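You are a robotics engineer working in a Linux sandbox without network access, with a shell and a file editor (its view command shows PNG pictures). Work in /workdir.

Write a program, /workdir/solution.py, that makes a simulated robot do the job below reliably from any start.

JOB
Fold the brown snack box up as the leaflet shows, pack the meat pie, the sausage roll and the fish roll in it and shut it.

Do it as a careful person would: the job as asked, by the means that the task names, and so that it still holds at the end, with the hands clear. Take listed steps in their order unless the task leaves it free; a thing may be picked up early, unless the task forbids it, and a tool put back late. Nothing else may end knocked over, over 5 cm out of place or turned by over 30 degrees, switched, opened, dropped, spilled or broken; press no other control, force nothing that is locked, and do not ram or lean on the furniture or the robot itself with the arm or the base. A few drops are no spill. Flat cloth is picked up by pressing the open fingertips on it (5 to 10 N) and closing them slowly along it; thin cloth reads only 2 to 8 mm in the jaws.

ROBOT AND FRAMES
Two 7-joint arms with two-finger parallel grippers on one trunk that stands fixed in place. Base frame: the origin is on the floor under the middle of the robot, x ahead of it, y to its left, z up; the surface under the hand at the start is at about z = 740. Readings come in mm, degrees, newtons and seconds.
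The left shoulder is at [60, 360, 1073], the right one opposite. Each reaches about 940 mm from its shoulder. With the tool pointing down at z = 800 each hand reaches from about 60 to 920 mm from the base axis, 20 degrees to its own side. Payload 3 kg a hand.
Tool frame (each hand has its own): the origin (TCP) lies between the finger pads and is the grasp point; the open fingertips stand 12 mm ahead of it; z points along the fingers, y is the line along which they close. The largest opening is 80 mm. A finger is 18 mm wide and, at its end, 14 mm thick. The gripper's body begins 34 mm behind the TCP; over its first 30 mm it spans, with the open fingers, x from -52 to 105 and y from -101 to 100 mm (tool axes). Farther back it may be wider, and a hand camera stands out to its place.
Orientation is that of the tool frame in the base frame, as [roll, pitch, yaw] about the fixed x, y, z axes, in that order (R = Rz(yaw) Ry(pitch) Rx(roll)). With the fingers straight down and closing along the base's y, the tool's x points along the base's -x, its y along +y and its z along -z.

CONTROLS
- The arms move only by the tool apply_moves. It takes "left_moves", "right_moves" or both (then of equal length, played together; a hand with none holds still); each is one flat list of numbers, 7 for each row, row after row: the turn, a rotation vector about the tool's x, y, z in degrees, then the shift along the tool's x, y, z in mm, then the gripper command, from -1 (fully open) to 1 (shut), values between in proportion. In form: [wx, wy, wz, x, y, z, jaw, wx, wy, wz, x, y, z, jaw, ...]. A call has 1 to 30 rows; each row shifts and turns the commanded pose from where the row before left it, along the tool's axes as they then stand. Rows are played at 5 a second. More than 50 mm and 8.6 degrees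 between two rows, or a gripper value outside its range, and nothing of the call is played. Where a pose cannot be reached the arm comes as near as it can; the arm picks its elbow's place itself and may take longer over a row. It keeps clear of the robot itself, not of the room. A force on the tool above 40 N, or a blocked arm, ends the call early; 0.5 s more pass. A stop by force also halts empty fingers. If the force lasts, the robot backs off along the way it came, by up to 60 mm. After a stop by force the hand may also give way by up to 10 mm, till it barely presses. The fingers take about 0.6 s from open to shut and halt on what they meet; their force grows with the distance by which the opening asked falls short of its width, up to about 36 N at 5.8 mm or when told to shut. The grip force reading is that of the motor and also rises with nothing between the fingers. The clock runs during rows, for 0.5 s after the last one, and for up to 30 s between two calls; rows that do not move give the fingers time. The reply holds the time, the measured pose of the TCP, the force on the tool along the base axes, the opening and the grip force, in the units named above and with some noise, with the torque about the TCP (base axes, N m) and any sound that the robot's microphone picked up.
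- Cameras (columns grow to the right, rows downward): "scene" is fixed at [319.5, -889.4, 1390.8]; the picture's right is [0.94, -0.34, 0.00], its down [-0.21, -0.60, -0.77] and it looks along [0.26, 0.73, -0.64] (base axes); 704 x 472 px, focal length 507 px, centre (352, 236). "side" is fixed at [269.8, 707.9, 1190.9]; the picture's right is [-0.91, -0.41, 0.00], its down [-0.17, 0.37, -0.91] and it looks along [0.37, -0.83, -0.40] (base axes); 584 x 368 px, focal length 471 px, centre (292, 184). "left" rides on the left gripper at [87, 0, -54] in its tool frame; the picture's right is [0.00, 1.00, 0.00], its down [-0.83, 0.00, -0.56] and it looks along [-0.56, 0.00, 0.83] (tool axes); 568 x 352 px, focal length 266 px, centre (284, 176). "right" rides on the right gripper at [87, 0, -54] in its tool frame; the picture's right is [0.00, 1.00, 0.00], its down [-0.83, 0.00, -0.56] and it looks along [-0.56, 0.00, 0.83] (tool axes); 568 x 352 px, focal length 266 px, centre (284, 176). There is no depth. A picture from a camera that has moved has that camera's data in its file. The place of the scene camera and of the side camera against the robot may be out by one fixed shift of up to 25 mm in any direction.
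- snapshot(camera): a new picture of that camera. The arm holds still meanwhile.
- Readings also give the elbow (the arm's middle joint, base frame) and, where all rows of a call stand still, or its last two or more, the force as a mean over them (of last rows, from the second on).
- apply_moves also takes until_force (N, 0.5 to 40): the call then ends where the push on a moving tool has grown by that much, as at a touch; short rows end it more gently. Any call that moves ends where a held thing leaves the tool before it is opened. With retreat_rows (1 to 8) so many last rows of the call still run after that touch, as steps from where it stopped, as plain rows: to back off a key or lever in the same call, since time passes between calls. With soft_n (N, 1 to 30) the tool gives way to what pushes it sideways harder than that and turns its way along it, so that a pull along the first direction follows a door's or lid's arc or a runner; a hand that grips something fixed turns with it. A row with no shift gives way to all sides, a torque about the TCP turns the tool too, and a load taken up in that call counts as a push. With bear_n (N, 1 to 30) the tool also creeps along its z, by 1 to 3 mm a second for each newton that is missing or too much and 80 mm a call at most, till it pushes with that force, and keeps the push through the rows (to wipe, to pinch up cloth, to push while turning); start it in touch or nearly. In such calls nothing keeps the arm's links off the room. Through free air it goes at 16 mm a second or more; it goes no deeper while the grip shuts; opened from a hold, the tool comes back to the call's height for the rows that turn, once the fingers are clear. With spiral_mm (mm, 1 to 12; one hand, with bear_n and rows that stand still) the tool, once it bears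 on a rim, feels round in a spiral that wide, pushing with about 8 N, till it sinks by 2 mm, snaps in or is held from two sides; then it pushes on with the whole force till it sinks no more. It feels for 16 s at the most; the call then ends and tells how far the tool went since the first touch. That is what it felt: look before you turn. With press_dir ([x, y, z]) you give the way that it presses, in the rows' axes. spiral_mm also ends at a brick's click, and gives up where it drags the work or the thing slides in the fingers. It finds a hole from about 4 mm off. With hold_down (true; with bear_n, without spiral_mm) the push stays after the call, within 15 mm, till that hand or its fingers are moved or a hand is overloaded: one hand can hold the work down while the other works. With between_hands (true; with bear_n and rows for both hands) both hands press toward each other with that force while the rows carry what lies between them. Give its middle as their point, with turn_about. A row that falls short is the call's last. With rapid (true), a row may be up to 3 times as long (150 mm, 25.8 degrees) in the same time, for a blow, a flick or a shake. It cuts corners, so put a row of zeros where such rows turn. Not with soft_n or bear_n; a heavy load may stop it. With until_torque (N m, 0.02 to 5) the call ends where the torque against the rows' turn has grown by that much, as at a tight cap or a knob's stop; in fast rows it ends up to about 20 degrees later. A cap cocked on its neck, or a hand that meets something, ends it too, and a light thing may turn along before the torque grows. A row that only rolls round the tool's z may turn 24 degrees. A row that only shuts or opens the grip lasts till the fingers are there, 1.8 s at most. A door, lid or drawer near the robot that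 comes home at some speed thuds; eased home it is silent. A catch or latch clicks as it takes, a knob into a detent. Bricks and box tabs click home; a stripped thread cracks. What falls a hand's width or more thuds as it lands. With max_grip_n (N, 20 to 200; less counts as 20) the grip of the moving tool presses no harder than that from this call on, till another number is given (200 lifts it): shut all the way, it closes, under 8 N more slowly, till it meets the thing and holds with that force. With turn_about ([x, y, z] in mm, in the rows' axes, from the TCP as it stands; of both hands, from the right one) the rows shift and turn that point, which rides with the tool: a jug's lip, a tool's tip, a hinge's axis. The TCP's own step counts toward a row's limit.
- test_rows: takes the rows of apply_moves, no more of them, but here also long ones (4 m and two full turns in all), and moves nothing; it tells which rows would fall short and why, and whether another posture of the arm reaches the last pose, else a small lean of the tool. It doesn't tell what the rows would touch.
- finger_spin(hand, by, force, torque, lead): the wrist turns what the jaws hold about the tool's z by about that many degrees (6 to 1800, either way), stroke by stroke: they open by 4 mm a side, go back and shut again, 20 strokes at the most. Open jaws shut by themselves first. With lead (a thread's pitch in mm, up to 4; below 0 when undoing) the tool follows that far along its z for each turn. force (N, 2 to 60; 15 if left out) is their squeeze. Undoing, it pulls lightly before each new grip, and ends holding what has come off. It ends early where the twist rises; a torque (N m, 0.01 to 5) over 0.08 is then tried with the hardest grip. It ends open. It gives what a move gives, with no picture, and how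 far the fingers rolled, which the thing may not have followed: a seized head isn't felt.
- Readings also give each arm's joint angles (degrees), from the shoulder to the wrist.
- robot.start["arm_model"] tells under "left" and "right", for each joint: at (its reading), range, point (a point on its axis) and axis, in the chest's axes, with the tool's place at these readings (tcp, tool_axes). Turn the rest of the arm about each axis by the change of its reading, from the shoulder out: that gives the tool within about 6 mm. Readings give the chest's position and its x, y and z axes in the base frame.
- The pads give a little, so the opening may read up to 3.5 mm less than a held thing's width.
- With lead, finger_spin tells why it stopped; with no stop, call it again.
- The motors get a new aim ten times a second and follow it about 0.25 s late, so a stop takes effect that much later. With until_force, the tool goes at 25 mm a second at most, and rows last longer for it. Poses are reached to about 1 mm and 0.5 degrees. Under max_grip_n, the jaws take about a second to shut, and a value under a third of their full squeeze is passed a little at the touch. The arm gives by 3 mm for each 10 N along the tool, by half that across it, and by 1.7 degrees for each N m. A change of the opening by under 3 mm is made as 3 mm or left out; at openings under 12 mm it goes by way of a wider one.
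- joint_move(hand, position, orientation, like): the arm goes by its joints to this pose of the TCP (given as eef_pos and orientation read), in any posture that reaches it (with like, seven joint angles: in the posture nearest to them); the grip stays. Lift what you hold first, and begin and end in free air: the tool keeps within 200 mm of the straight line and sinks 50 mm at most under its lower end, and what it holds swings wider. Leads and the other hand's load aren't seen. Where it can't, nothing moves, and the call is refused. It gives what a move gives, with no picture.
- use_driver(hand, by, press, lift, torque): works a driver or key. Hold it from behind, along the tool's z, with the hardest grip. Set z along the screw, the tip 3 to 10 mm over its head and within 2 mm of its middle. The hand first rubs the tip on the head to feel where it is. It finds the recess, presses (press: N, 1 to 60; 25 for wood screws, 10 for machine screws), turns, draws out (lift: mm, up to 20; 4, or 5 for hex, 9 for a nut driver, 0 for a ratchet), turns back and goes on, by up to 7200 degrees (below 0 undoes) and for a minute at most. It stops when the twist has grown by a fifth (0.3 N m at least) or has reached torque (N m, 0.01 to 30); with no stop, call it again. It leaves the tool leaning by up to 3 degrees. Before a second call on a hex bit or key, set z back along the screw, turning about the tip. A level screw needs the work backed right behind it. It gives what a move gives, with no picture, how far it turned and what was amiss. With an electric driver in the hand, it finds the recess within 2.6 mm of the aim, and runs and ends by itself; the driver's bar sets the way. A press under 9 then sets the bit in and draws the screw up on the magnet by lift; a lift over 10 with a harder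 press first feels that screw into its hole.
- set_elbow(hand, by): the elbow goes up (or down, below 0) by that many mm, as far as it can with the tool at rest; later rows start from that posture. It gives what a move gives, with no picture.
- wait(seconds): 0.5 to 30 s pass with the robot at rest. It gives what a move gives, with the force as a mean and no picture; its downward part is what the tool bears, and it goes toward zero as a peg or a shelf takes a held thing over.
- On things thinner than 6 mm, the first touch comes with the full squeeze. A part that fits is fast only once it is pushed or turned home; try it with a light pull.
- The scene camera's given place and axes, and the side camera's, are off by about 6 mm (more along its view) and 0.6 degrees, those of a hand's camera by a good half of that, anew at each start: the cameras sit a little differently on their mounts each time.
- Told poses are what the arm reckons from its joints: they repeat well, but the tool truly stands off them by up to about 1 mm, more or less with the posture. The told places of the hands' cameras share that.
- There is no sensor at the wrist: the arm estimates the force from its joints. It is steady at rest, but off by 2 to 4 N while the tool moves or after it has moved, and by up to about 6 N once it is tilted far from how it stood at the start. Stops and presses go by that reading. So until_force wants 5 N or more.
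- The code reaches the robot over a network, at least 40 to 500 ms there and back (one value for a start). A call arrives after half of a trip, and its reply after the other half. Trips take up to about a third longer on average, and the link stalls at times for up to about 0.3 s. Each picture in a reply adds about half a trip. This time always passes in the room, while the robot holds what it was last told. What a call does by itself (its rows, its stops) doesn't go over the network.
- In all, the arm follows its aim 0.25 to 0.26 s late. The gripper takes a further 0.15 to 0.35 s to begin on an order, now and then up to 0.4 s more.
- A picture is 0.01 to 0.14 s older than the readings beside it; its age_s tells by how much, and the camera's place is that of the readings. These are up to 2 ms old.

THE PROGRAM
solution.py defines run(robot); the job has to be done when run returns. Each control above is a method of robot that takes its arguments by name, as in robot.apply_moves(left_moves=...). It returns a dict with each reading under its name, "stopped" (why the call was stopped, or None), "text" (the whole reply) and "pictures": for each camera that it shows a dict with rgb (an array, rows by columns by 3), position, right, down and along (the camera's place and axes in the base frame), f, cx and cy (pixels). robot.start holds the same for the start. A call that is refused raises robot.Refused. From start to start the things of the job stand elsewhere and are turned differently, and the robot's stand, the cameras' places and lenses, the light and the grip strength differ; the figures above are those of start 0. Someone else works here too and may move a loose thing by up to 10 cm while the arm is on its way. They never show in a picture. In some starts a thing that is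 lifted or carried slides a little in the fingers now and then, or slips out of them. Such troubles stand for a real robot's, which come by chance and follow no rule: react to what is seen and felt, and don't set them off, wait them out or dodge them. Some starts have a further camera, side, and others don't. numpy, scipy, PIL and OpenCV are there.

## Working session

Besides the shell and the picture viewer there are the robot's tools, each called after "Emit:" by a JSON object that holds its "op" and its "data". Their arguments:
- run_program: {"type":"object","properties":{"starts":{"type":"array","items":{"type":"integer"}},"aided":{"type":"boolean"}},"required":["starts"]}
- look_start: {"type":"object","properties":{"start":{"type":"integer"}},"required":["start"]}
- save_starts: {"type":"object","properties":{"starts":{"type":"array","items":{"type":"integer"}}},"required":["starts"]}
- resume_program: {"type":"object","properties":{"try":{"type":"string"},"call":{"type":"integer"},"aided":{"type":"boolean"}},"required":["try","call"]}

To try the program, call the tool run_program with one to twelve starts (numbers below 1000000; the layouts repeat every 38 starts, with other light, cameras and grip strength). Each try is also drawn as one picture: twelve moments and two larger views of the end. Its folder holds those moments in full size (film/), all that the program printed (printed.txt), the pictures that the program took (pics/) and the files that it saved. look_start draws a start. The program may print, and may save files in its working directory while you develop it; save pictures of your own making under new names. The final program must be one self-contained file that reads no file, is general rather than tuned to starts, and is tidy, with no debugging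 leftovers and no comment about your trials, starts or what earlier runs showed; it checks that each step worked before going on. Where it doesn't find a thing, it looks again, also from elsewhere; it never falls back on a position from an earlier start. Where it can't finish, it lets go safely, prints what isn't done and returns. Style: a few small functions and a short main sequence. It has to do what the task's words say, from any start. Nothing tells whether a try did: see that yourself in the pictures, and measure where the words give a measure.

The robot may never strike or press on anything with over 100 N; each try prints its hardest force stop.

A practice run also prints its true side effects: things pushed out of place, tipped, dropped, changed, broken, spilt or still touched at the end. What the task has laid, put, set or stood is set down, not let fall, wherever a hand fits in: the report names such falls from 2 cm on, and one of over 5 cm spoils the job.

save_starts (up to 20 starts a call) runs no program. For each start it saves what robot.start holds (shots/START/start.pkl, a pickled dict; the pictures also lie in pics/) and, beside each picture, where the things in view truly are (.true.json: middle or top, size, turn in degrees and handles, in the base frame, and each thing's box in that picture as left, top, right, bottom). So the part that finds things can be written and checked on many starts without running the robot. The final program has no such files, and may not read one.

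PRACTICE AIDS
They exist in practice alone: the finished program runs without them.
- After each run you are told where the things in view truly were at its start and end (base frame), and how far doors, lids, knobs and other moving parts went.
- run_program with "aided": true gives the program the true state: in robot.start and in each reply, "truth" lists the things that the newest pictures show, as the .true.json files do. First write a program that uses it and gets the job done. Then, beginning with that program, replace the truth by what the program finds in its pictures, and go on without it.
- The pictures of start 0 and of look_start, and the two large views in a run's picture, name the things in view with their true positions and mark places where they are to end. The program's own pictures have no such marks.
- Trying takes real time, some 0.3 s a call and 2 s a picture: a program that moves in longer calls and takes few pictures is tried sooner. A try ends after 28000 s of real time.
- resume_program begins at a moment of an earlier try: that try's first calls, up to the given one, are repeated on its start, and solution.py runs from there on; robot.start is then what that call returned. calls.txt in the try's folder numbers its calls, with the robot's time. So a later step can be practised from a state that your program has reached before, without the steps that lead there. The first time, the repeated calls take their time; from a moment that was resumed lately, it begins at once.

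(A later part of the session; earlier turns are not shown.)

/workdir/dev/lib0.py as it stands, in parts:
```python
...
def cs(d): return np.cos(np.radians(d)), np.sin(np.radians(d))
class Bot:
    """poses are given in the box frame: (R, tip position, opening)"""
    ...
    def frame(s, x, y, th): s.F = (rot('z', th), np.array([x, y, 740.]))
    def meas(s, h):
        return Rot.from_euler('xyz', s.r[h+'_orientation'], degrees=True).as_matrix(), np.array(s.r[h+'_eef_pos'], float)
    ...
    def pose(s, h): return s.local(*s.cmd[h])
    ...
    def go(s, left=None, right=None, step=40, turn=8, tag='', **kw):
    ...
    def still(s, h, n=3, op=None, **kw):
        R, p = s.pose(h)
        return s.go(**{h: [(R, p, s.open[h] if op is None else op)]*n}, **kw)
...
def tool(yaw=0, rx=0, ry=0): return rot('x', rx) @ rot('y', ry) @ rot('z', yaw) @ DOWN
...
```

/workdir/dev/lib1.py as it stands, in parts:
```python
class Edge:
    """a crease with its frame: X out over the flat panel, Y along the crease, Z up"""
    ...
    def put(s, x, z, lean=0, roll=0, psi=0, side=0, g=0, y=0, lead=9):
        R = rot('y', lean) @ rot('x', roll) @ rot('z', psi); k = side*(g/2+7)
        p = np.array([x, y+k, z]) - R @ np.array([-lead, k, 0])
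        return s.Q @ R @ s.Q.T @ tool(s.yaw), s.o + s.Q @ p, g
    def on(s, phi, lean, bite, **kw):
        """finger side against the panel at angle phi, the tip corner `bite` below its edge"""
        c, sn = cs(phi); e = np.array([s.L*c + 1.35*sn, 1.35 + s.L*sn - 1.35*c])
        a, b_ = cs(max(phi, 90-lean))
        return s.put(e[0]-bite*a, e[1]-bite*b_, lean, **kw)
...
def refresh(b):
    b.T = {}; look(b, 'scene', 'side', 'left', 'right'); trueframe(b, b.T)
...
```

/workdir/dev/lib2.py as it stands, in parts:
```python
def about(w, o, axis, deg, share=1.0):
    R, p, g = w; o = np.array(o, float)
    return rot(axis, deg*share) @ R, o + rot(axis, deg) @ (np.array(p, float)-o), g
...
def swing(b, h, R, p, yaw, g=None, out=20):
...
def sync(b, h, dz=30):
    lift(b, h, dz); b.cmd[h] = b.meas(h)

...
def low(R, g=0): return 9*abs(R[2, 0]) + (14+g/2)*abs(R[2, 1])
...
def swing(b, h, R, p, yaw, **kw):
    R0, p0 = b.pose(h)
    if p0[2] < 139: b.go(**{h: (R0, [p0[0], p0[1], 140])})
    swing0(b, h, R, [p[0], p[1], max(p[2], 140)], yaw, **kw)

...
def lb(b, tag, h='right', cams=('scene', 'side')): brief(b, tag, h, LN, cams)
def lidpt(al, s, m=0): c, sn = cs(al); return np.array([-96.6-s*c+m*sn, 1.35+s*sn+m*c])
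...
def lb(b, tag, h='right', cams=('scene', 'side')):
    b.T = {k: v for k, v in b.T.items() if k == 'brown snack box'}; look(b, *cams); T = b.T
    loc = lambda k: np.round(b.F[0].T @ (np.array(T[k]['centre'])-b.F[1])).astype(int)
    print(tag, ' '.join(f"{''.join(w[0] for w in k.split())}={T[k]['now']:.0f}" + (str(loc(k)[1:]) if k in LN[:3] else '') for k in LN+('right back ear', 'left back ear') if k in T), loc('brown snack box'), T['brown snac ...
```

```bash
cd /workdir; cat runs/046_start18/printed.txt | cut -c1-200; sed -n 60,70p runs/041_start18/calls.txt; cat runs/041_start18/printed.txt | cut -c1-200; diff <(sed -n '/^def ear4/,/^def ears/p' runs/046_start18/solution.py) <(sed -n '/^def ear4/,/^def ears/p' dev/lib2.py)
```

```text
frame [ 497.6 -110.8] 2.0
swing left 3.0s [ -9.1  23.6  43.2 123.7 -24.5  41.4 -37.4] [247.9, 332.8, 1337.9] [-0.   0.4  0.1] clock: 49.4
swing right 4.4s [  44.    -9.2  -22.3  161.4   38.5   25.  -105. ] [100.0, -365.0, 1397.2] [-0.2 -0.5 -0.1] clock: 54.9
[69.2]  L p[ 36.8 156.6   3.8] e[ 1.8 -0.4  5.3] F[-0.8  2.7 13.4] op 0.0 19.6 R p[-93.7  36.1 178.5] e[-0.2  0.5  0.5] F[ 1.6 -0.4 -5.1] op 2.7 26.5
[69] tipped rs=90 rbe=-19 wt=40 lfe=2 rfe=-19 iw=8 bw=-3 l=-2 [495.0, -64.0, 854.0] -178.0 48
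frame [ 495.6 -110.3] 2.2
[77] creased rbe=-19 rs=87 wt=16 lfe=1 rfe=-19 [496.0, -110.0, 742.0] -178.0 0
swing right 2.4s [   7.2   29.    10.5  103.5    0.    67.3 -165.1] [280.0, -317.1, 1309.9] [-0.2 -0.5  0.1] clock: 81.2
[94.7]  L p[-18.7  71.7 158.4] e[-2.3  1.7  1.8] F[-6.8  6.3 -0.5] op 2.7 26.1 R p[112.  -75.7   7.7] e[ 4.  -0.7  5.1] F[ 5.9 -1.9 10. ] op 0.0 20.4
[95] tipped rbe=-19 rs=77 wt=16 bw=13 lfe=1 rfe=-19 l=6 ls=39 llw=4 [525.0, -109.0, 805.0] -179.0 42
frame [ 496.4 -109.6] 2.1
[102] creased rfe=-19 rs=86 ls=16 wt=16 rbe=-19 llw=1 lfe=1 [496.0, -110.0, 741.0] -178.0 0
[109.5] held L p[-24.7  34.5   4.7] e[ 0.3 -0.5  4.7] F[-0.9  3.3 11.9] op 0.0 18.0
[124.2]  L p[-25.1  33.7   4.7] e[-0.1 -1.3  4.7] F[-0.7  1.6 11.3] op 0.0 17.8 R p[ 62.1 -34.5  20.7] e[2.  0.5 5.7] F[ 3.4 -1.6 13.2] op 0.0 20.3
[124] swept rfe=-19 rs=86 lbe=-42 ls=150 wt=16 rbe=-19 llw=1 lfe=-42 [496.0, -111.0, 741.0] -178.0 0
[128] rest rfe=-19 rs=86 lbe=-18 ls=87 wt=16 rbe=-19 llw=1 lfe=-18 [496.0, -111.0, 741.0] -178.0 0
frame [ 495.4 -110.4] 1.5
swing left 2.9s [ -6.7  26.9  40.9 118.5 -25.8  43.4 -38.2] [264.0, 328.9, 1327.0] [ 0.1 -0.1  0.1] clock: 134.6
frame [ 493.8 -112.8] 2.4
[174] front rfe=80 wt=16 lfe=79 rs=87 rbe=-19 lbe=-18 llw=1 [494.0, -113.0, 742.0] -177.0 0
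frame [ 489.8 -109.6] 2.0
[215] end rbe=79 lfe=79 rfe=80 wt=16 lbe=78 rs=87 ls=87 llw=1 [490.0, -110.0, 742.0] -178.0 0
[222.4] held R p[   0.1 -230.8    4.9] e[ 0.1 -0.8  6.3] F[-3.8 -0.1 16. ] op 0.0 20.5
b40 fw=0 wt=26 iw=4 rs=87 ls=87 rfe=80 [490.0, -110.0, 742.0] 0 L [-0.5  6.3 -1.3] R [-3.1 -0.2 15.7] 0.0 19.8
b100 fw=0 wt=84 iw=11 rs=87 ls=87 rfe=80 [491.0, -110.0, 741.0] 0 L [-0.7  3.7  2. ] R [-2.2 -1.1 15.7] 0.0 20.3
b153 fw=-0 wt=143 iw=10 rs=87 ls=87 rfe=89 [491.0, -110.0, 741.0] 0 L [0.5 2.4 3.2] R [-2.5 -0.9 16. ] 0.0 20.2
rest fw=0 wt=82 iw=2 rs=87 ls=87 rfe=81 [491.0, -110.0, 742.0] 0 L [ 1.4  0.3 -2.1] R [-1.7 -1.3 14.8] 0.0 20.3
up fw=89 wt=55 iw=-7 rs=83 ls=87 rfe=95 [492.0, -111.0, 741.0] 0 L [1.1 2.8 9.4] R [-0.7 -3.9 14. ] 6.1 25.4
rest fw=49 wt=81 iw=-1 rs=83 ls=87 rfe=81 [492.0, -111.0, 742.0] 0 L [ 0.  -0.8  0.1] R [-0.7 -3.4 14. ] 30.4 0.0
frame [ 491.7 -110.7] 2.2
(96, 42, 25, 80) fw=91 wt=70 iw=-1 rs=83 ls=83 rfe=104 [492.0, -111.0, 742.0] 0 L [ 2.   6.4 -1.5] R [-0.4 -3.1 13.8] 80.1 0.1
(97, 42, 42, 80) fw=90 wt=69 iw=-1 rs=84 ls=83 rfe=101 [492.0, -111.0, 742.0] 0 L [ 0.8  3.6 -0.3] R [-0.9 -4.2 14.1] 80.1 0.9
(97, 42, 42, 48) fw=89 wt=67 iw=-1 rs=84 ls=84 rfe=96 [492.0, -111.0, 742.0] 0 L [2.3 2.1 1.3] R [-0.4 -4.9 13.4] 48.6 0.9
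(97, 41, 25, 44) fw=90 wt=83 iw=3 rs=88 ls=88 rfe=97 [492.0, -111.0, 742.0] 0 L [ 0.6  3.3 -0.3] R [-0.4 -4.5 14.1] 44.0 0.3
(97, 39, 12, 40) fw=90 wt=97 iw=6 rs=90 ls=90 rfe=93 [492.0, -111.0, 741.0] 0 L [1.9 2.9 2.2] R [ 0.5 -3.5 13.3] 40.5 1.0
(97, 32, 0, 33) fw=90 wt=99 iw=30 rs=90 ls=91 rfe=92 [492.0, -111.0, 741.0] 0 L [0.  3.5 9.1] R [ 0.5 -4.  13.5] 34.2 1.8
[276.4]  L p[ 0.3 86.7 29.8] e[0. 0. 0.] F[ 0.4 -0.7  0.1] op 27.5 2.6 stopped in row 2 (left hand): the held thing left the tool; the commanded pose is now the measured one
60 108.8 s apply_moves
61 115.4 s apply_moves
62 117.6 s apply_moves
63 122.2 s apply_moves
64 122.3 s snapshot
65 126.0 s apply_moves
66 126.1 s snapshot
67 128.0 s apply_moves
68 128.2 s snapshot
69 128.3 s snapshot
70 128.5 s snapshot
frame [ 497.6 -110.8] 2.0
swing left 4.1s [-17.7  35.4  51.6 122.1 -42.6  42.4 -25.6] [293.9, 367.1, 1301.1] [-0.1  0.5 -0.4] clock: 48.7
swing right 4.3s [ 38.8  -2.8 -11.  157.8  -1.4  24.9 -62.9] [120.9, -331.0, 1392.9] [ 0.4 -0.1  0.1] clock: 53.0
[56.4] held L p[ 34.8 156.6   3.5] e[-0.2 -0.4  4.9] F[-2.4  3.4 11.2] op 0.0 19.9
[67.1]  L p[ 35.7 155.4   4.6] e[ 0.7 -1.6  6. ] F[-1.3  1.9 13. ] op 0.0 20.5 R p[-94.2  24.1 173.8] e[-0.7  0.3 -0.9] F[ 2.9 -1.3 -6.3] op 2.7 26.0
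[67] tipped rs=88 rbe=-19 fw=-1 wt=36 rfe=-19 iw=9 bw=-3 l=-1 [495.0, -72.0, 847.0] -179.0 43
frame [ 494.8 -113.1] 1.2
[74] creased wt=9 rs=86 rbe=-19 lfe=1 rfe=-19 [495.0, -113.0, 742.0] -179.0 0
swing right 3.8s [   6.5   32.5   10.8  104.6   -0.7   62.8 -164.1] [295.0, -318.2, 1296.0] [-0.1  0.  -0.4] clock: 78.3
[82.8] held R p[108.5 -74.6   6.8] e[0.5 0.4 2.7] F[-2.5 -1.8  9.4] op 0.0 20.6
[92.7]  L p[-21.1  72.1 158.1] e[-4.2  2.1  1.2] F[-6.6  5.4  0.5] op 2.9 25.9 R p[111.8 -76.1   8.5] e[ 3.8 -1.1  4.4] F[ 5.2 -3.6  8.9] op 0.0 20.4
[93] tipped wt=9 rs=78 rbe=-19 lfe=1 bw=12 rfe=-19 ls=37 l=5 llw=4 [523.0, -112.0, 806.0] 180.0 41
frame [ 495.4 -113.8] 1.3
[100] creased rfe=-19 rs=86 ls=9 wt=9 llw=1 rbe=-19 lfe=1 [495.0, -114.0, 741.0] -179.0 0
[107.5] held L p[-25.7  34.7   4.8] e[-0.7 -0.3  4.8] F[-1.8  2.7 12.2] op 0.0 18.0
[122.2]  L p[-27.2  34.8   4.5] e[-2.2 -0.2  4.5] F[-3.8  1.6 12.3] op 0.0 17.6 R p[ 62.8 -34.4  21.8] e[2.7 0.6 6.8] F[ 2.7 -1.2 15.2] op 0.0 20.9
[122] swept rfe=-19 lbe=-28 rs=86 ls=147 wt=9 llw=1 rbe=-19 lfe=-28 [493.0, -114.0, 741.0] -180.0 0
[126] rest rfe=-19 lbe=-12 rs=86 ls=85 wt=9 llw=1 rbe=-19 lfe=-12 [493.0, -115.0, 741.0] -180.0 0
frame [ 493.4 -114.4] 0.3
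swing left 3.9s [-12.4  16.8  45.3 132.7 -19.7  37.  -41.9] [216.0, 334.0, 1359.1] [-0.   0.   0.1] clock: 131.9
[138.8] held L p[  0.5 185.4   3.1] e[0.5 0.4 5.3] F[-3.1  3.  15.3] op 0.0 17.3
[150.0]  L p[  1.1 186.4   3.2] e[1.1 1.4 5.4] F[-0.8  4.8 14.8] op 0.0 17.7 R p[ 73.8 -54.3  26.6] e[ 0.6 -2.2  1.6] F[-0.8 -6.8  2. ] op 2.7 25.9
[150] ear ls=91 rs=86 lbe=143 rfe=-19 wt=2 lfe=-12 iw=-2 rbe=-19 llw=1 [501.0, -113.0, 742.0] -178.0 0
[154] rest ls=85 rs=86 lbe=80 rfe=-19 wt=2 lfe=-12 iw=-1 rbe=-19 llw=1 [494.0, -114.0, 742.0] -179.0 0
[166.8]  L p[  2.2 187.5   3.2] e[2.2 2.5 5.4] F[ 1.1  7.2 13.8] op 0.0 17.5 R p[-72.7 -53.4  25.6] e[ 0.5 -1.3  0.6] F[ 0.3 -7.4  3.6] op 2.7 25.9
[167] ear ls=85 rs=90 lbe=80 rfe=-19 wt=2 lfe=-12 iw=-2 rbe=143 llw=1 [488.0, -112.0, 741.0] 178.0 0
[171] rest ls=85 rs=87 lbe=80 rfe=-19 wt=2 lfe=-12 iw=-1 rbe=81 llw=1 [493.0, -113.0, 742.0] 180.0 0
frame [ 491.2 -113.6] -0.2
[180.0] held R p[  -0.3 -179.5    3.5] e[-0.3  0.5  5.7] F[-5.4 -2.5 16.5] op 0.0 20.5
[191.0]  L p[72.9 53.1 25.5] e[-0.2  1.   0.5] F[-3.3  3.4  3.3] op 2.7 25.3 R p[   1.7 -180.5    3.6] e[ 1.7 -0.5  5.8] F[-0.8 -4.8 14.8] op 0.0 20.3
[191] ear rbe=81 iw=-2 wt=8 lbe=80 rs=87 lfe=144 rfe=-19 ls=91 llw=1 [499.0, -115.0, 741.0] 178.0 0
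[195] rest rbe=81 iw=-2 wt=8 lbe=80 rs=87 lfe=80 rfe=-19 ls=86 llw=1 [494.0, -115.0, 742.0] 179.0 0
[208.0]  L p[-72.5  51.8  25.4] e[ 0.7 -0.3  0.4] F[ 3.8 -0.5 -0.1] op 2.7 26.0 R p[   1.8 -179.5    3.4] e[1.8 0.5 5.6] F[-0.4 -2.2 14.7] op 0.0 20.4
[208] ear rbe=81 iw=-1 wt=8 lbe=80 rs=90 lfe=80 rfe=144 ls=85 llw=1 [485.0, -114.0, 741.0] -178.0 0
[212] rest rbe=81 iw=-1 wt=8 lbe=80 rs=87 lfe=80 rfe=81 ls=85 llw=1 [490.0, -115.0, 742.0] -179.0 0
frame [ 488.8 -114.6] 1.0
[214] end rfe=81 wt=8 lfe=80 rbe=81 iw=-1 rs=87 lbe=80 llw=1 ls=85 [489.0, -115.0, 742.0] -179.0 0
```

```bash
cd /workdir; cat >> dev/lib2.py <<'E'
GS = (tool(-90, rx=-12), np.array([-91.5, 50, 32.]), 0)
def grip_side(b):
    R, p, _ = GS
    swing(b, 'left', R, p+[0, 20, 100], -90)
    b.go(left=[(R, p-55*R[:, 2], 30), (R, p, 30), GS, GS])
def side_down(b, d=5): b.go(left=[(GS[0], GS[1]-[0, 0, z], 0) for z in np.arange(1, d+.1)])
def ear_sweep(b, sx, top=170):
    def P(a, z=36):
        c, s_ = cs(a); q = np.array([91.5*sx, -93.2]) + 46*np.array([-sx*s_, -c]) + 1.35*np.array([sx*c, -s_]) - [14*sx, 9]
        return tool(90, rx=12), np.array([q[0], q[1], z]), 0
    b.go(right=[P(62, 90), P(62)]+[P(a) for a in np.linspace(62, top, 15)[1:]]+[P(top)]*15); lb(b, 'swept', cams=('scene', 'side', 'right'))
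    b.go(right=[P(a) for a in np.linspace(top, 86, 7)[1:]]+[P(86, 90)]); lb(b, 'rest', cams=('scene', 'side', 'right'))
def back_up(b):
    G = GS; E = Edge(0, -96.6, -90, 90, 280.4)
    R, p, g = E.on(7, 30, 20)
    b.go(right=[(R, p+[0, -35, 90], 0), (R, p+[0, -35, 3], 0)])
    b.go(left=[about(G, (0, 97.85, 0), 'x', -a) for a in (0, 2, 4, 6, 8, 8)]); lb(b, 'tilted')
    b.go(right=(R, p, 0), step=8)
    b.go(left=[about(G, (0, 97.85, 0), 'x', -a) for a in (6, 4, 2, 0)]); side_down(b, 6); lb(b, 'down')
    for lo, hi in ((7, 15), (15, 25), (25, 50), (50, 92)):
        b.go(right=[E.on(a, 30, 20) for a in np.linspace(lo, hi, int((hi-lo)/2.5)+1)[1:]]); lb(b, f'a{hi}')
    b.still('right', 10)
    b.go(right=[E.on(a, 30, 20) for a in range(88, 38, -5)]); lb(b, 'rest')
E
cat > dev/e21.py <<'E'
def run(robot):
    b = Bot(robot); refresh(b)
    grip_side(b); side_down(b, 3)
    ear_sweep(b, 1); ear_sweep(b, -1)
    back_up(b)
E
cat dev/lib0.py dev/lib1.py dev/lib2.py dev/e21.py > solution.py
```

```text
(no output)
```

Emit:
{"op": "resume_program", "data": {"try": "049_start18", "call": 201, "aided": true}}

```text
start 18: the program ran to its end; ended at 381 s after 51 calls; force stops 0; side effects: snack box right side is still touched; snack box flap is still touched; picture: runs/053_start18/film.png
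truly, at the start (base frame, mm): brown snack box middle [546.0, -108.0, 741.0], turned 180.0 degrees; meat pie middle [449.0, 214.0, 753.0], turned 61.0 degrees; brown snack box inside top [546.0, -110.0, 743.0], turned 180.0 degrees; sausage roll middle [597.0, 192.0, 753.0], turned 77.0 degrees; fish roll middle [654.0, 291.0, 752.0], turned 3.0 degrees; brown snack box right side middle [428.0, -107.0, 741.0], turned to 0.0 degrees (shut 90.0, open 0.0); brown snack box front wall middle [547.0, 15.0, 741.0], turned to -0.0 degrees (shut 90.0, open 0.0); brown snack box right front ear middle [429.0, 15.0, 741.0], turned to -0.0 degrees (shut 90.0, open 0.0); brown snack box back wall middle [545.0, -231.0, 741.0], turned to -0.0 degrees (shut 90.0, open 0.0); brown snack box inner wall middle [547.0, 75.0, 741.0], turned to -0.0 degrees (shut 90.0, open 0.0); brown snack box wall top middle [547.0, 45.0, 741.0], turned to -0.0 degrees (shut 90.0, open 0.0); brown snack box left side middle [664.0, -109.0, 741.0], turned to 0.0 degrees (shut 90.0, open 0.0); brown snack box right back ear middle [427.0, -230.0, 741.0], turned to 0.0 degrees (shut 90.0, open 0.0); brown snack box left front ear middle [665.0, 14.0, 741.0], turned to -0.0 degrees (shut 90.0, open 0.0); brown snack box left back ear middle [663.0, -231.0, 741.0], turned to 0.0 degrees (shut 90.0, open 0.0); brown snack box lid middle [544.0, -349.0, 741.0], turned to 0.0 degrees (shut 90.0, open 0.0)
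truly, at the end (base frame, mm): brown snack box middle [494.0, -104.0, 742.0], turned -177.0 degrees; meat pie middle [449.0, 214.0, 753.0], turned 61.0 degrees; brown snack box inside top [494.0, -106.0, 743.0], turned -177.0 degrees; sausage roll middle [597.0, 192.0, 753.0], turned 77.0 degrees; fish roll middle [654.0, 291.0, 752.0], turned 3.0 degrees; brown snack box lid flap middle [509.0, -389.0, 917.0], turned to 1.5 degrees (shut 90.0, open 0.0); brown snack box right front ear middle [426.0, -14.0, 768.0], turned to 89.6 degrees (shut 90.0, open 0.0); brown snack box right side middle [402.0, -109.0, 768.0], turned to 90.0 degrees (shut 90.0, open 0.0); brown snack box inner wall middle [489.0, -14.0, 769.0], turned to 94.2 degrees (shut 90.0, open 0.0); brown snack box wall top middle [488.0, -11.0, 795.0], turned to 85.0 degrees (shut 90.0, open 0.0); brown snack box front wall middle [488.0, -7.0, 768.0], turned to 89.5 degrees (shut 90.0, open 0.0); brown snack box lid middle [505.0, -309.0, 837.0], turned to 7.8 degrees (shut 90.0, open 0.0); brown snack box right back ear middle [436.0, -196.0, 768.0], turned to 98.7 degrees (shut 90.0, open 0.0); brown snack box right lid wing middle [397.0, -317.0, 839.0], turned to 0.2 degrees (shut 90.0, open 0.0); brown snack box left lid wing middle [613.0, -305.0, 840.0], turned to 1.1 degrees (shut 90.0, open 0.0); brown snack box left side middle [585.0, -99.0, 768.0], turned to 89.9 degrees (shut 90.0, open 0.0)
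truly, parts that move: brown snack box right side turns from 90 (shut) to 0 (open) degrees: 0 at the start, 0 to 90 on the way, 90 at the end; brown snack box front wall turns from 90 (shut) to 0 (open) degrees: -0 at the start, -0 to 89.5 on the way, 89.5 at the end; brown snack box right front ear turns from 90 (shut) to 0 (open) degrees: -0 at the start, -0 to 89.6 on the way, 89.6 at the end; brown snack box back wall turns from 90 (shut) to 0 (open) degrees: -0 at the start, -0 to -0 on the way, 0 at the end; brown snack box inner wall turns from 90 (shut) to 0 (open) degrees: -0 at the start, -0 to 94.3 on the way, 94.2 at the end; brown snack box wall top turns from 90 (shut) to 0 (open) degrees: -0 at the start, -0 to 85 on the way, 85 at the end; brown snack box left side turns from 90 (shut) to 0 (open) degrees: 0 at the start, 0 to 90 on the way, 89.9 at the end; brown snack box right back ear turns from 90 (shut) to 0 (open) degrees: 0 at the start, 0 to 170.4 on the way, 98.7 at the end
frame [ 491.2 -104.6] 2.3
swing left 3.3s [ 68.7  10.3 -18.4 138.8  26.8  24.1 -61. ] [132.9, 245.1, 1370.1] [-0.1 -0.   0.1] clock: 327.0
swept bw=0[-123    2] l=-0[-241    2] llw=1 rbe=79 lbe=166 [2 1 2] 0 L [0. 3. 8.] R [ 1. -0.  0.]
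rest bw=0[-123    2] l=-0[-241    2] rbe=79 lbe=96 [2 1 2] 0 L [1. 2. 6.] R [ 2. -1.  0.]
swept bw=0[-123    1] rlw=0 rbe=170 lbe=96 [2 1 1] 0 L [1. 1. 5.] R [ 2. -1. -1.]
rest bw=0[-123    1] l=-0[-241    2] rbe=99 lbe=96 [2 1 1] 0 L [0. 2. 7.] R [ 0. -0. -1.]
tilted l=-2[-238   38] lf=0[-351   45] rlw=0 rbe=99 [ 1  2 15] 8 L [ 2. -0. -1.] R [ 2. -1.  0.]
down l=4[-240   17] lf=0[-352   32] rlw=0 llw=1 rbe=99 [1 1 1] 0 L [-0.  6. 13.] R [ 1. -4.  0.]
a15 l=8[-236   34] lf=1[-345   66] rlw=0 llw=1 rbe=99 [2 2 1] 0 L [ 1.  6. 13.] R [ 3. -4. -1.]
a25 l=14[-229   55] lf=2[-330  107] rlw=0 llw=1 rbe=99 [2 2 1] 0 L [-0.  6. 14.] R [ 2. -1. -2.]
a50 l=21[-195  104] lf=3[-262  195] rlw=0 llw=1 rbe=99 [2 2 2] 0 L [ 1.  4. 13.] R [ 1. -3. -1.]
a92 l=20[-100  144] lf=2[-88 257] rlw=0 llw=1 rbe=99 [2 1 2] 0 L [ 2.  3. 12.] R [ 1. -2.  1.]
rest l=8[-205   97] lf=2[-285  177] rlw=0 llw=1 rbe=99 [3 1 2] 0 L [ 2.  3. 13.] R [ 1. -1.  0.]
```

```bash
cd /workdir; cat >> dev/lib2.py <<'E'
def shift_box(b, x, y, th):
    b.go(left=(GS[0], GS[1]+[0, 0, 1.5], 0)); b.frame(x, y, th)
    b.go(left=[(GS[0], GS[1]+[0, 0, 1.5], 0), GS], step=15, turn=3)
def back_up(b):
    G = GS; E = Edge(0, -96.6, -90, -90, 280.4)
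    def P(a): return E.on(a, np.interp(a, [25, 70], [55, 20]), 22)
    R, p, g = P(9)
    swing(b, 'right', tool(-90, rx=30), p+[0, -35, 110], -90)
    b.go(right=[(R, p+[0, -35, 60], 0), (R, p+[0, -35, 3], 0)])
    b.go(left=[about(G, (0, 97.85, 0), 'x', -a) for a in (0, 2, 4, 6, 8, 8)]); lb(b, 'tilted')
    b.go(right=(R, p, 0), step=8)
    b.go(left=[about(G, (0, 97.85, 0), 'x', -a) for a in (6, 4, 2, 0)]); side_down(b, 6)
    for lo, hi in ((9, 25), (25, 50), (50, 93)):
        b.go(right=[P(a) for a in np.linspace(lo, hi, int((hi-lo)/2.5)+1)[1:]]); lb(b, f'a{hi}')
    b.still('right', 10)
    R, p, g = P(60)
    b.go(right=[P(a) for a in range(88, 59, -5)]+[(R, p+[0, -90, 0], 0), (R, p+[0, -90, 70], 0)]); lb(b, 'rest')
def flap(b, a0=50):
    def G(al, ph, g=0, up=0):
        y, z = lidpt(al, 236) + (24+up)*np.array([-cs(al+ph)[0], cs(al+ph)[1]])
        return tool(0, rx=90-al-ph), np.array([0, y, z]), g
    b.go(right=[G(a0, 0, 80, 70), G(a0, 0, 80), G(a0, 0), G(a0, 0)]); lb(b, 'gripped')
    for lo, hi in ((0, .25), (.25, .6), (.6, 1)):
        b.go(right=[G(a0-(a0-6)*t, 115*t) for t in np.arange(lo, hi+.001, .025)[1:]]); lb(b, f't{hi}')
    b.still('right', 12)
    b.go(right=[G(6+(115-ph)/3, ph) for ph in range(107, 66, -8)]+[G(22, 67, 50)]*3); lb(b, 'open')
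    b.go(right=[G(22, 67, 50, 90)]); lb(b, 'rest')
E
cat > dev/e21.py <<'E'
def run(robot):
    b = Bot(robot); refresh(b)
    grip_side(b); shift_box(b, 560, -10, 0); side_down(b, 3)
    ear_sweep(b, 1); ear_sweep(b, -1)
    back_up(b); flap(b)
E
cat dev/lib0.py dev/lib1.py dev/lib2.py dev/e21.py > solution.py
```

```text
(no output)
```

Emit:
{"op": "resume_program", "data": {"try": "049_start18", "call": 201, "aided": true}}

```text
start 18: the program ran to its end; ended at 412 s after 69 calls; force stops 0; side effects: snack box right side is still touched; picture: runs/054_start18/film.png
truly, at the start (base frame, mm): brown snack box middle [546.0, -108.0, 741.0], turned 180.0 degrees; meat pie middle [449.0, 214.0, 753.0], turned 61.0 degrees; brown snack box inside top [546.0, -110.0, 743.0], turned 180.0 degrees; sausage roll middle [597.0, 192.0, 753.0], turned 77.0 degrees; fish roll middle [654.0, 291.0, 752.0], turned 3.0 degrees; brown snack box right side middle [428.0, -107.0, 741.0], turned to 0.0 degrees (shut 90.0, open 0.0); brown snack box front wall middle [547.0, 15.0, 741.0], turned to -0.0 degrees (shut 90.0, open 0.0); brown snack box right front ear middle [429.0, 15.0, 741.0], turned to -0.0 degrees (shut 90.0, open 0.0); brown snack box back wall middle [545.0, -231.0, 741.0], turned to -0.0 degrees (shut 90.0, open 0.0); brown snack box inner wall middle [547.0, 75.0, 741.0], turned to -0.0 degrees (shut 90.0, open 0.0); brown snack box wall top middle [547.0, 45.0, 741.0], turned to -0.0 degrees (shut 90.0, open 0.0); brown snack box left side middle [664.0, -109.0, 741.0], turned to 0.0 degrees (shut 90.0, open 0.0); brown snack box right back ear middle [427.0, -230.0, 741.0], turned to 0.0 degrees (shut 90.0, open 0.0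); brown snack box left front ear middle [665.0, 14.0, 741.0], turned to -0.0 degrees (shut 90.0, open 0.0); brown snack box left back ear middle [663.0, -231.0, 741.0], turned to 0.0 degrees (shut 90.0, open 0.0); brown snack box lid middle [544.0, -349.0, 741.0], turned to 0.0 degrees (shut 90.0, open 0.0)
truly, at the end (base frame, mm): brown snack box middle [561.0, -10.0, 742.0], turned 180.0 degrees; meat pie middle [449.0, 214.0, 753.0], turned 61.0 degrees; brown snack box inside top [561.0, -12.0, 743.0], turned 180.0 degrees; sausage roll middle [597.0, 192.0, 753.0], turned 77.0 degrees; fish roll middle [654.0, 291.0, 752.0], turned 3.0 degrees; brown snack box right front ear middle [499.0, 83.0, 768.0], turned to 89.6 degrees (shut 90.0, open 0.0); brown snack box right side middle [470.0, -10.0, 768.0], turned to 90.1 degrees (shut 90.0, open 0.0); brown snack box inner wall middle [561.0, 79.0, 769.0], turned to 94.1 degrees (shut 90.0, open 0.0); brown snack box wall top middle [561.0, 83.0, 795.0], turned to 85.0 degrees (shut 90.0, open 0.0); brown snack box front wall middle [561.0, 86.0, 768.0], turned to 89.5 degrees (shut 90.0, open 0.0); brown snack box right back ear middle [498.0, -99.0, 768.0], turned to 98.8 degrees (shut 90.0, open 0.0); brown snack box lid flap middle [561.0, -361.0, 786.0], turned to 1.3 degrees (shut 90.0, open 0.0); brown snack box left side middle [653.0, -11.0, 769.0], turned to 89.9 degrees (shut 90.0, open 0.0); brown snack box back wall middle [561.0, -133.0, 747.0], turned to 12.2 degrees (shut 90.0, open 0.0); brown snack box lid middle [561.0, -249.0, 767.0], turned to -3.2 degrees (shut 90.0, open 0.0); brown snack box left back ear middle [623.0, -100.0, 768.0], turned to 96.8 degrees (shut 90.0, open 0.0)
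truly, parts that move: brown snack box right side turns from 90 (shut) to 0 (open) degrees: 0 at the start, 0 to 90.2 on the way, 90.1 at the end; brown snack box front wall turns from 90 (shut) to 0 (open) degrees: -0 at the start, -0 to 89.5 on the way, 89.5 at the end; brown snack box right front ear turns from 90 (shut) to 0 (open) degrees: -0 at the start, -0 to 89.6 on the way, 89.6 at the end; brown snack box back wall turns from 90 (shut) to 0 (open) degrees: -0 at the start, -0 to 25.4 on the way, 12.2 at the end; brown snack box inner wall turns from 90 (shut) to 0 (open) degrees: -0 at the start, -0 to 94.3 on the way, 94.1 at the end; brown snack box wall top turns from 90 (shut) to 0 (open) degrees: -0 at the start, -0 to 85 on the way, 85 at the end; brown snack box left side turns from 90 (shut) to 0 (open) degrees: 0 at the start, 0 to 90 on the way, 89.9 at the end; brown snack box right back ear turns from 90 (shut) to 0 (open) degrees: 0 at the start, 0 to 170.4 on the way, 98.8 at the end
frame [ 491.2 -104.6] 2.3
swing left 3.3s [ 68.9  10.3 -18.5 138.9  26.6  23.7 -60.3] [132.9, 245.1, 1370.1] [ 0.4 -0.   0.2] clock: 327.0
swept bw=0[-123    2] l=-0[-241    2] llw=1 rbe=79 lbe=167 [1 0 1] 0 L [ 0. -0.  5.] R [-0. -2. -1.]
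rest bw=0[-123    1] l=-0[-241    2] rbe=79 lbe=97 [1 0 1] 0 L [1. 0. 4.] R [ 3. -1. -0.]
swept bw=0[-123    1] rlw=0 rbe=170 lbe=97 [1 0 1] 0 L [-0.  0.  6.] R [ 3. -1. -0.]
rest bw=0[-123    1] l=-0[-241    2] rbe=99 lbe=97 [1 0 1] 0 L [1. 0. 4.] R [ 3. -1. -1.]
swing right 3.6s [-53.1  17.2  40.1 131.7  25.8  45.2  56.5] [195.1, -450.8, 1356.1] [-0.1 -0.1  0.1] clock: 362.9
tilted l=-1[-239   37] lf=0[-352   44] llw=1 rbe=99 [-1  1 14] 8 L [ 1. -2.  4.] R [ 1. -1.  0.]
a25 l=13[-229   56] lf=2[-330  108] rlw=0 llw=1 rbe=99 [0 0 2] 0 L [-3.  6. 21.] R [ 2. -1.  0.]
a50 l=14[-194  107] lf=3[-263  197] rlw=0 llw=1 rbe=99 [0 0 2] 0 L [-2.  5. 20.] R [ 2. -3. -0.]
a93 l=12[-95 146] lf=3[-84 258] rlw=0 llw=1 rbe=99 [0 0 2] 0 L [-2.  5. 22.] R [ 2. -1.  0.]
rest bw=25[-121   13] lf=1[-332  107] rbe=99 lbe=97 [1 0 2] 0 L [-2.  4. 20.] R [ 2. -1.  0.]
gripped l=-2[-229   61] lf=1[-332  107] rlw=0 llw=1 rbe=99 [1 0 2] 0 L [-1.  3. 19.] R [ 3. -0.  1.]
t0.25 l=-2[-229   61] lf=1[-332  107] rlw=0 llw=1 rbe=99 [1 0 2] 0 L [-2.  3. 20.] R [2. 0. 1.]
t0.6 l=-2[-229   61] lf=1[-332  107] rlw=0 llw=1 rbe=99 [1 0 2] 0 L [-1.  3. 18.] R [1. 1. 1.]
t1 l=-3[-239   27] lf=1[-351   45] rlw=0 llw=1 rbe=99 [1 0 2] 0 L [-1.  3. 19.] R [-0.  0.  0.]
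open l=-3[-239   27] lf=1[-351   45] rlw=0 llw=1 rbe=99 [1 0 2] 0 L [-0.  3. 18.] R [ 1. -1. -1.]
rest bw=12[-123    7] l=-3[-239   27] lf=1[-351   46] rbe=99 [1 0 2] 0 L [-0.  2. 17.] R [ 2.  0. -0.]
```

```bash
cd /workdir; cat >> dev/lib2.py <<'E'
def lid_fold(b, E, RH, hx, hy, ry, top=170, press=8, a0=36):
    s = -96.6-hy; d = low(RH)
    def H(al): y, z = lidpt(al, s, 1.35); return RH, np.array([hx, y, z+d+1]), 0
    def P(a):
        R, p, g = E.on(a, 25, 10); p[2] = max(p[2], 6.2); return R, p, g
    R, p, g = P(15); out = E.Q @ [25, 0, 0]
    swing(b, 'left', RH, H(a0)[1]+[0, 0, 60], ry[0]); swing(b, 'right', R, p+2*out+[0, 0, 150], ry[1])
    b.go(left=[H(a) for a in np.linspace(a0, 9, 10)]); lb(b, 'hover')
    b.go(right=[(R, p+2*out+[0, 0, 50], 0), (R, p+out, 0), (R, p, 0)])
    b.go(left=[H(a) for a in np.linspace(9, 1, 9)[1:]]+[(RH, [hx, hy, z+d], 0) for z in np.arange(5, 4.4-press, -0.8)]); lb(b, 'pressed')
    b.go(right=[P(a) for a in list(range(15, 125, 5))+list(range(125, top, 3))+[top]], step=5)
    b.still('right', 15); lb(b, 'swept', cams=('scene', 'side', 'right'))
    b.go(right=[E.on(a, 25, 10) for a in range(top-8, 80, -8)]+[E.put(35, 90, 25), E.put(70, 160, 25)], step=25)
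    b.go(left=[H(a) for a in (0, 2, 6, 12, 20, 28, a0)]+[(RH, H(a0)[1]+[0, 0, 70], 0)]); lb(b, 'rest')
def let_side(b):
    R, p, _ = GS
    b.go(left=[GS, (R, p, 30), (R, p, 30), (R, p-70*R[:, 2], 30)])
E
cat > dev/e23.py <<'E'
def run(robot):
    b = Bot(robot); refresh(b); b.frame(561, -10, 0)
    sync(b, 'right', 10); R, p = b.pose('left'); b.go(left=[(R, p+[0, 0, 6], 0)]); let_side(b); b.cmd['left'] = b.meas('left')
    lid_fold(b, Edge(0, -332.6, -90, 90, 44), tool(-90, rx=-12), 0, -220, (-90, 90), press=9)
    lid_fold(b, Edge(87.1, -250, 0, 180, 43), tool(0, rx=-12), -25, -215, (0, 180))
    lid_fold(b, Edge(-87.1, -250, 180, 0, 43), tool(180, rx=-12), 25, -215, (-180, 0))
E
cat dev/lib0.py dev/lib1.py dev/lib2.py dev/e23.py > solution.py; grep -n apply runs/054_start18/calls.txt | tail -12
```

```text
239:239 373.6 s apply_moves
242:242 376.6 s apply_moves
245:245 381.1 s apply_moves
248:248 384.1 s apply_moves
249:249 387.0 s apply_moves
252:252 392.4 s apply_moves
255:255 395.4 s apply_moves
258:258 399.1 s apply_moves
261:261 403.3 s apply_moves
264:264 406.7 s apply_moves
265:265 409.7 s apply_moves
268:268 411.3 s apply_moves
```

Emit:
{"op": "resume_program", "data": {"try": "054_start18", "call": 249, "aided": true}}

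```text
start 18: the program ran to its end; ended at 483 s after 52 calls; force stops 0; side effects: snack box lid is still touched; picture: runs/055_start18/film.png
truly, at the start (base frame, mm): brown snack box middle [546.0, -108.0, 741.0], turned 180.0 degrees; meat pie middle [449.0, 214.0, 753.0], turned 61.0 degrees; brown snack box inside top [546.0, -110.0, 743.0], turned 180.0 degrees; sausage roll middle [597.0, 192.0, 753.0], turned 77.0 degrees; fish roll middle [654.0, 291.0, 752.0], turned 3.0 degrees; brown snack box right side middle [428.0, -107.0, 741.0], turned to 0.0 degrees (shut 90.0, open 0.0); brown snack box front wall middle [547.0, 15.0, 741.0], turned to -0.0 degrees (shut 90.0, open 0.0); brown snack box right front ear middle [429.0, 15.0, 741.0], turned to -0.0 degrees (shut 90.0, open 0.0); brown snack box back wall middle [545.0, -231.0, 741.0], turned to -0.0 degrees (shut 90.0, open 0.0); brown snack box inner wall middle [547.0, 75.0, 741.0], turned to -0.0 degrees (shut 90.0, open 0.0); brown snack box wall top middle [547.0, 45.0, 741.0], turned to -0.0 degrees (shut 90.0, open 0.0); brown snack box left side middle [664.0, -109.0, 741.0], turned to 0.0 degrees (shut 90.0, open 0.0); brown snack box right back ear middle [427.0, -230.0, 741.0], turned to 0.0 degrees (shut 90.0, open 0.0); brown snack box left front ear middle [665.0, 14.0, 741.0], turned to -0.0 degrees (shut 90.0, open 0.0); brown snack box left back ear middle [663.0, -231.0, 741.0], turned to 0.0 degrees (shut 90.0, open 0.0); brown snack box lid middle [544.0, -349.0, 741.0], turned to 0.0 degrees (shut 90.0, open 0.0)
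truly, at the end (base frame, mm): brown snack box middle [559.0, -11.0, 761.0], turned -180.0 degrees; meat pie middle [449.0, 214.0, 753.0], turned 61.0 degrees; brown snack box inside top [559.0, -13.0, 763.0], turned -180.0 degrees; sausage roll middle [597.0, 192.0, 753.0], turned 77.0 degrees; fish roll middle [654.0, 291.0, 752.0], turned 3.0 degrees; brown snack box lid middle [559.0, -248.0, 767.0], turned to -2.1 degrees (shut 90.0, open 0.0); brown snack box left lid wing middle [645.0, -248.0, 788.0], turned to 93.3 degrees (shut 90.0, open 0.0); brown snack box back wall middle [559.0, -132.0, 747.0], turned to 23.4 degrees (shut 90.0, open 0.0); brown snack box lid flap middle [559.0, -332.0, 803.0], turned to 97.9 degrees (shut 90.0, open 0.0); brown snack box left back ear middle [621.0, -105.0, 769.0], turned to 96.2 degrees (shut 90.0, open 0.0); brown snack box right lid wing middle [451.0, -252.0, 768.0], turned to 1.4 degrees (shut 90.0, open 0.0); brown snack box right back ear middle [497.0, -104.0, 769.0], turned to 98.4 degrees (shut 90.0, open 0.0); brown snack box left side middle [651.0, -17.0, 788.0], turned to 89.8 degrees (shut 90.0, open 0.0); brown snack box right side middle [468.0, -17.0, 788.0], turned to 90.1 degrees (shut 90.0, open 0.0); brown snack box inner wall middle [559.0, 71.0, 807.0], turned to 94.1 degrees (shut 90.0, open 0.0); brown snack box wall top middle [559.0, 69.0, 833.0], turned to 85.1 degrees (shut 90.0, open 0.0)
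truly, parts that move: brown snack box right side turns from 90 (shut) to 0 (open) degrees: 0 at the start, 0 to 90.2 on the way, 90.1 at the end; brown snack box front wall turns from 90 (shut) to 0 (open) degrees: -0 at the start, -0 to 89.5 on the way, 89.5 at the end; brown snack box right front ear turns from 90 (shut) to 0 (open) degrees: -0 at the start, -0 to 89.6 on the way, 89.6 at the end; brown snack box back wall turns from 90 (shut) to 0 (open) degrees: -0 at the start, -0 to 84.3 on the way, 23.4 at the end; brown snack box inner wall turns from 90 (shut) to 0 (open) degrees: -0 at the start, -0 to 94.3 on the way, 94.1 at the end; brown snack box wall top turns from 90 (shut) to 0 (open) degrees: -0 at the start, -0 to 85.1 on the way, 85.1 at the end; brown snack box left side turns from 90 (shut) to 0 (open) degrees: 0 at the start, 0 to 90 on the way, 89.8 at the end; brown snack box right back ear turns from 90 (shut) to 0 (open) degrees: 0 at the start, 0 to 170.4 on the way, 98.4 at the end
frame [560.6 -10.2] 0.2
swing left 2.4s [ 40.1  44.2   8.9  82.6   3.   45.3 -45.9] [264.9, 171.1, 1243.0] [ 0.4  0.1 -0. ] clock: 395.0
swing right 5.2s [ -45.3   13.3   29.9  130.1   23.7   48.  -123.4] [188.9, -432.0, 1363.9] [ 0.6 -0.3  0.2] clock: 400.2
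hover bw=24[-123    7] l=-2[-239   26] lf=1[-351   45] rlw=0 llw=1 rbe=98 lbe=96 [-1 -3 24] 13 L [2. 0. 1.] R [ 2. -1. -0.]
pressed bw=24[-124    1] l=0[-242    2] lf=21[-354   11] rlw=0 llw=1 rbe=98 lbe=96 [-1 -9 41] 24 L [-2.  4. 12.] R [ 2. -3. -3.]
swept bw=24[-124    1] l=0[-242    1] lf=172[-311    5] rlw=0 llw=1 rbe=98 lbe=96 [-1 -9 41] 24 L [-1.  3. 10.] R [ 1. -3.  9.]
rest bw=25[-120   13] l=-2[-228   60] lf=100[-300  115] rlw=0 llw=1 rbe=98 lbe=96 [-1  1  1] 0 L [ 2.  0. -0.] R [ 1. -1. -2.]
swing left 3.1s [52.4 40.1 -4.8 89.3 16.2 42.7 38.1] [228.0, 153.0, 1262.0] [-0.2  0.3  0.1] clock: 432.9
swing right 3.1s [   2.8   58.7    9.3   49.    -3.9   97.5 -170.1] [371.0, -331.2, 1167.0] [-0.1  0.5  0.1] clock: 436.0
hover bw=24[-122    7] l=-2[-238   28] lf=99[-321   65] rlw=0 llw=1 rbe=98 lbe=96 [-1 -2 22] 12 L [2. 1. 0.] R [ 1. -0.  1.]
pressed bw=24[-123    5] l=0[-241    5] lf=99[-329   27] rlw=2 llw=12 rbe=99 lbe=96 [-4 -8 45] 24 L [-2.  2. 13.] R [ 3.  0. -2.]
swept bw=24[-123    1] l=0[-241    1] lf=99[-329   23] rlw=1 llw=162 rbe=100 lbe=96 [-2 -9 41] 24 L [-2.  1. 10.] R [-0. -1. 11.]
rest bw=24[-120   12] l=-2[-229   57] lf=98[-303  110] rlw=1 llw=93 rbe=98 lbe=96 [-2  1  1] 0 L [ 2.  1. -2.] R [-1.  0.  1.]
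swing left 5.2s [  36.4   47.2   12.    77.8   -0.2   47.1 -135.9] [281.0, 175.9, 1228.0] [ 0.2  0.1 -0. ] clock: 471.8
swing right 6.4s [ 12.6 -19.9  -9.2 173.8 -78.1   4.7  80.5] [32.9, -380.0, 1398.0] [-0.   0.4 -0.2] clock: 478.2
hover bw=23[-122    7] l=-2[-238   27] lf=98[-322   62] rlw=1 llw=93 rbe=98 lbe=96 [-2 -1 22] 12 L [1. 1. 0.] R [ 2. -1. -4.]
[482.8]  R p[-183.  -249.4  117.6] e[-50.1   0.6 111.4] F[ 1.  -0.5 -1.3] op 0.0 20.9 right hand out of reach, approached as far as the arm can: row 2 (row 2: joint 7 at its end (1 is at the shoulder); short by 28.0 mm and 0.0 degrees)
```

```bash
cd /workdir; python - <<'E'
s=open('dev/lib2.py').read()
s=s.replace("swing(b, 'right', R, p+2*out+[0, 0, 150], ry[1])","swing(b, 'right', tool(ry[1]), p+out+[0, 0, 170], ry[1])")
s=s.replace("b.go(right=[(R, p+2*out+[0, 0, 50], 0), (R, p+out, 0), (R, p, 0)])","b.go(right=[(E.put(0, 0, 12)[0], p+out+[0, 0, 60], 0), (R, p+out+[0, 0, 15], 0), (R, p+out/2, 0), (R, p, 0)])")
s=s.replace("[E.put(35, 90, 25), E.put(70, 160, 25)], step=25)","[E.put(30, 80, 15), E.put(70, 160, 0)], step=25)")
open('dev/lib2.py','w').write(s)
E
cat > dev/e23.py <<'E'
def run(robot):
    b = Bot(robot); refresh(b); b.frame(559, -10, 0)
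    lid_fold(b, Edge(-87.1, -250, 180, 0, 43), tool(180, rx=-12), 25, -215, (-180, 0))
    refresh(b)
E
cat dev/lib0.py dev/lib1.py dev/lib2.py dev/e23.py > solution.py; tail -12 runs/055_start18/calls.txt
```

```text
290 459.6 s snapshot
291 459.9 s snapshot
292 464.1 s apply_moves
293 466.6 s apply_moves
294 466.7 s snapshot
295 466.9 s snapshot
296 471.8 s joint_move
297 478.2 s joint_move
298 481.1 s apply_moves
299 481.2 s snapshot
300 481.4 s snapshot
301 482.8 s apply_moves
```

Emit:
{"op": "resume_program", "data": {"try": "055_start18", "call": 295, "aided": true}}

```text
start 18: the program ran to its end; ended at 511 s after 27 calls; force stops 0; side effects: none; picture: runs/056_start18/film.png
truly, at the start (base frame, mm): brown snack box middle [546.0, -108.0, 741.0], turned 180.0 degrees; meat pie middle [449.0, 214.0, 753.0], turned 61.0 degrees; brown snack box inside top [546.0, -110.0, 743.0], turned 180.0 degrees; sausage roll middle [597.0, 192.0, 753.0], turned 77.0 degrees; fish roll middle [654.0, 291.0, 752.0], turned 3.0 degrees; brown snack box right side middle [428.0, -107.0, 741.0], turned to 0.0 degrees (shut 90.0, open 0.0); brown snack box front wall middle [547.0, 15.0, 741.0], turned to -0.0 degrees (shut 90.0, open 0.0); brown snack box right front ear middle [429.0, 15.0, 741.0], turned to -0.0 degrees (shut 90.0, open 0.0); brown snack box back wall middle [545.0, -231.0, 741.0], turned to -0.0 degrees (shut 90.0, open 0.0); brown snack box inner wall middle [547.0, 75.0, 741.0], turned to -0.0 degrees (shut 90.0, open 0.0); brown snack box wall top middle [547.0, 45.0, 741.0], turned to -0.0 degrees (shut 90.0, open 0.0); brown snack box left side middle [664.0, -109.0, 741.0], turned to 0.0 degrees (shut 90.0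, open 0.0); brown snack box right back ear middle [427.0, -230.0, 741.0], turned to 0.0 degrees (shut 90.0, open 0.0); brown snack box left front ear middle [665.0, 14.0, 741.0], turned to -0.0 degrees (shut 90.0, open 0.0); brown snack box left back ear middle [663.0, -231.0, 741.0], turned to 0.0 degrees (shut 90.0, open 0.0); brown snack box lid middle [544.0, -349.0, 741.0], turned to 0.0 degrees (shut 90.0, open 0.0)
truly, at the end (base frame, mm): brown snack box middle [559.0, -8.0, 741.0], turned -179.0 degrees; meat pie middle [449.0, 214.0, 753.0], turned 61.0 degrees; brown snack box inside top [559.0, -10.0, 743.0], turned -179.0 degrees; sausage roll middle [597.0, 192.0, 753.0], turned 77.0 degrees; fish roll middle [654.0, 291.0, 752.0], turned 3.0 degrees; brown snack box left lid wing middle [648.0, -233.0, 817.0], turned to 93.3 degrees (shut 90.0, open 0.0); brown snack box lid middle [563.0, -239.0, 796.0], turned to -2.1 degrees (shut 90.0, open 0.0); brown snack box lid flap middle [564.0, -313.0, 849.0], turned to 97.3 degrees (shut 90.0, open 0.0); brown snack box right lid wing middle [464.0, -237.0, 813.0], turned to 55.2 degrees (shut 90.0, open 0.0); brown snack box back wall middle [561.0, -129.0, 752.0], turned to 23.5 degrees (shut 90.0, open 0.0); brown snack box left back ear middle [623.0, -97.0, 768.0], turned to 96.4 degrees (shut 90.0, open 0.0); brown snack box right back ear middle [498.0, -98.0, 768.0], turned to 98.0 degrees (shut 90.0, open 0.0); brown snack box left side middle [651.0, -7.0, 768.0], turned to 89.8 degrees (shut 90.0, open 0.0); brown snack box right side middle [468.0, -9.0, 768.0], turned to 90.1 degrees (shut 90.0, open 0.0); brown snack box wall top middle [558.0, 85.0, 795.0], turned to 85.2 degrees (shut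 90.0, open 0.0); brown snack box inner wall middle [558.0, 82.0, 769.0], turned to 94.0 degrees (shut 90.0, open 0.0)
truly, parts that move: brown snack box right side turns from 90 (shut) to 0 (open) degrees: 0 at the start, 0 to 90.2 on the way, 90.1 at the end; brown snack box front wall turns from 90 (shut) to 0 (open) degrees: -0 at the start, -0 to 89.5 on the way, 89.5 at the end; brown snack box right front ear turns from 90 (shut) to 0 (open) degrees: -0 at the start, -0 to -0 on the way, -0 at the end; brown snack box back wall turns from 90 (shut) to 0 (open) degrees: -0 at the start, -0 to 25.4 on the way, 23.5 at the end; brown snack box inner wall turns from 90 (shut) to 0 (open) degrees: -0 at the start, -0 to 94.2 on the way, 94 at the end; brown snack box wall top turns from 90 (shut) to 0 (open) degrees: -0 at the start, -0 to 85.2 on the way, 85.2 at the end; brown snack box left side turns from 90 (shut) to 0 (open) degrees: 0 at the start, 0 to 89.9 on the way, 89.8 at the end; brown snack box right back ear turns from 90 (shut) to 0 (open) degrees: 0 at the start, 0 to 99.9 on the way, 98 at the end
frame [558.7  -9.1] 0.1
swing left 5.6s [  36.4   47.    12.2   78.2   -0.3   47.  -135.8] [279.9, 176.0, 1228.8] [ 0.7  0.1 -0.3] clock: 472.5
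swing right 5.1s [-16.1 -22.3  36.4 162.3  21.3  38.1   1.1] [17.0, -297.0, 1391.0] [ 0.3  0.1 -0.2] clock: 477.6
hover bw=23[-122    7] l=-2[-238   27] lf=98[-322   63] rlw=1 llw=93 rbe=98 lbe=96 [ 0 -1 21] 11 L [ 1.  1. -0.] R [ 1. -1. -1.]
pressed bw=23[-123    4] l=0[-241    4] lf=98[-329   26] rlw=12 llw=93 rbe=98 lbe=98 [ 3 -7 43] 24 L [ 1.  3. 14.] R [-1. -3. -8.]
swept bw=23[-122    1] l=0[-240    1] lf=98[-328   23] rlw=96 llw=93 rbe=98 lbe=99 [ 2 -7 40] 23 L [7. 1. 7.] R [-5. -0. -2.]
rest bw=24[-119   12] l=-2[-229   56] lf=97[-303  109] rlw=55 llw=93 rbe=98 lbe=96 [0 2 1] 0 L [ 2.  1. -1.] R [ 0. -1. -1.]
frame [558.9  -8.1] 0.8
```

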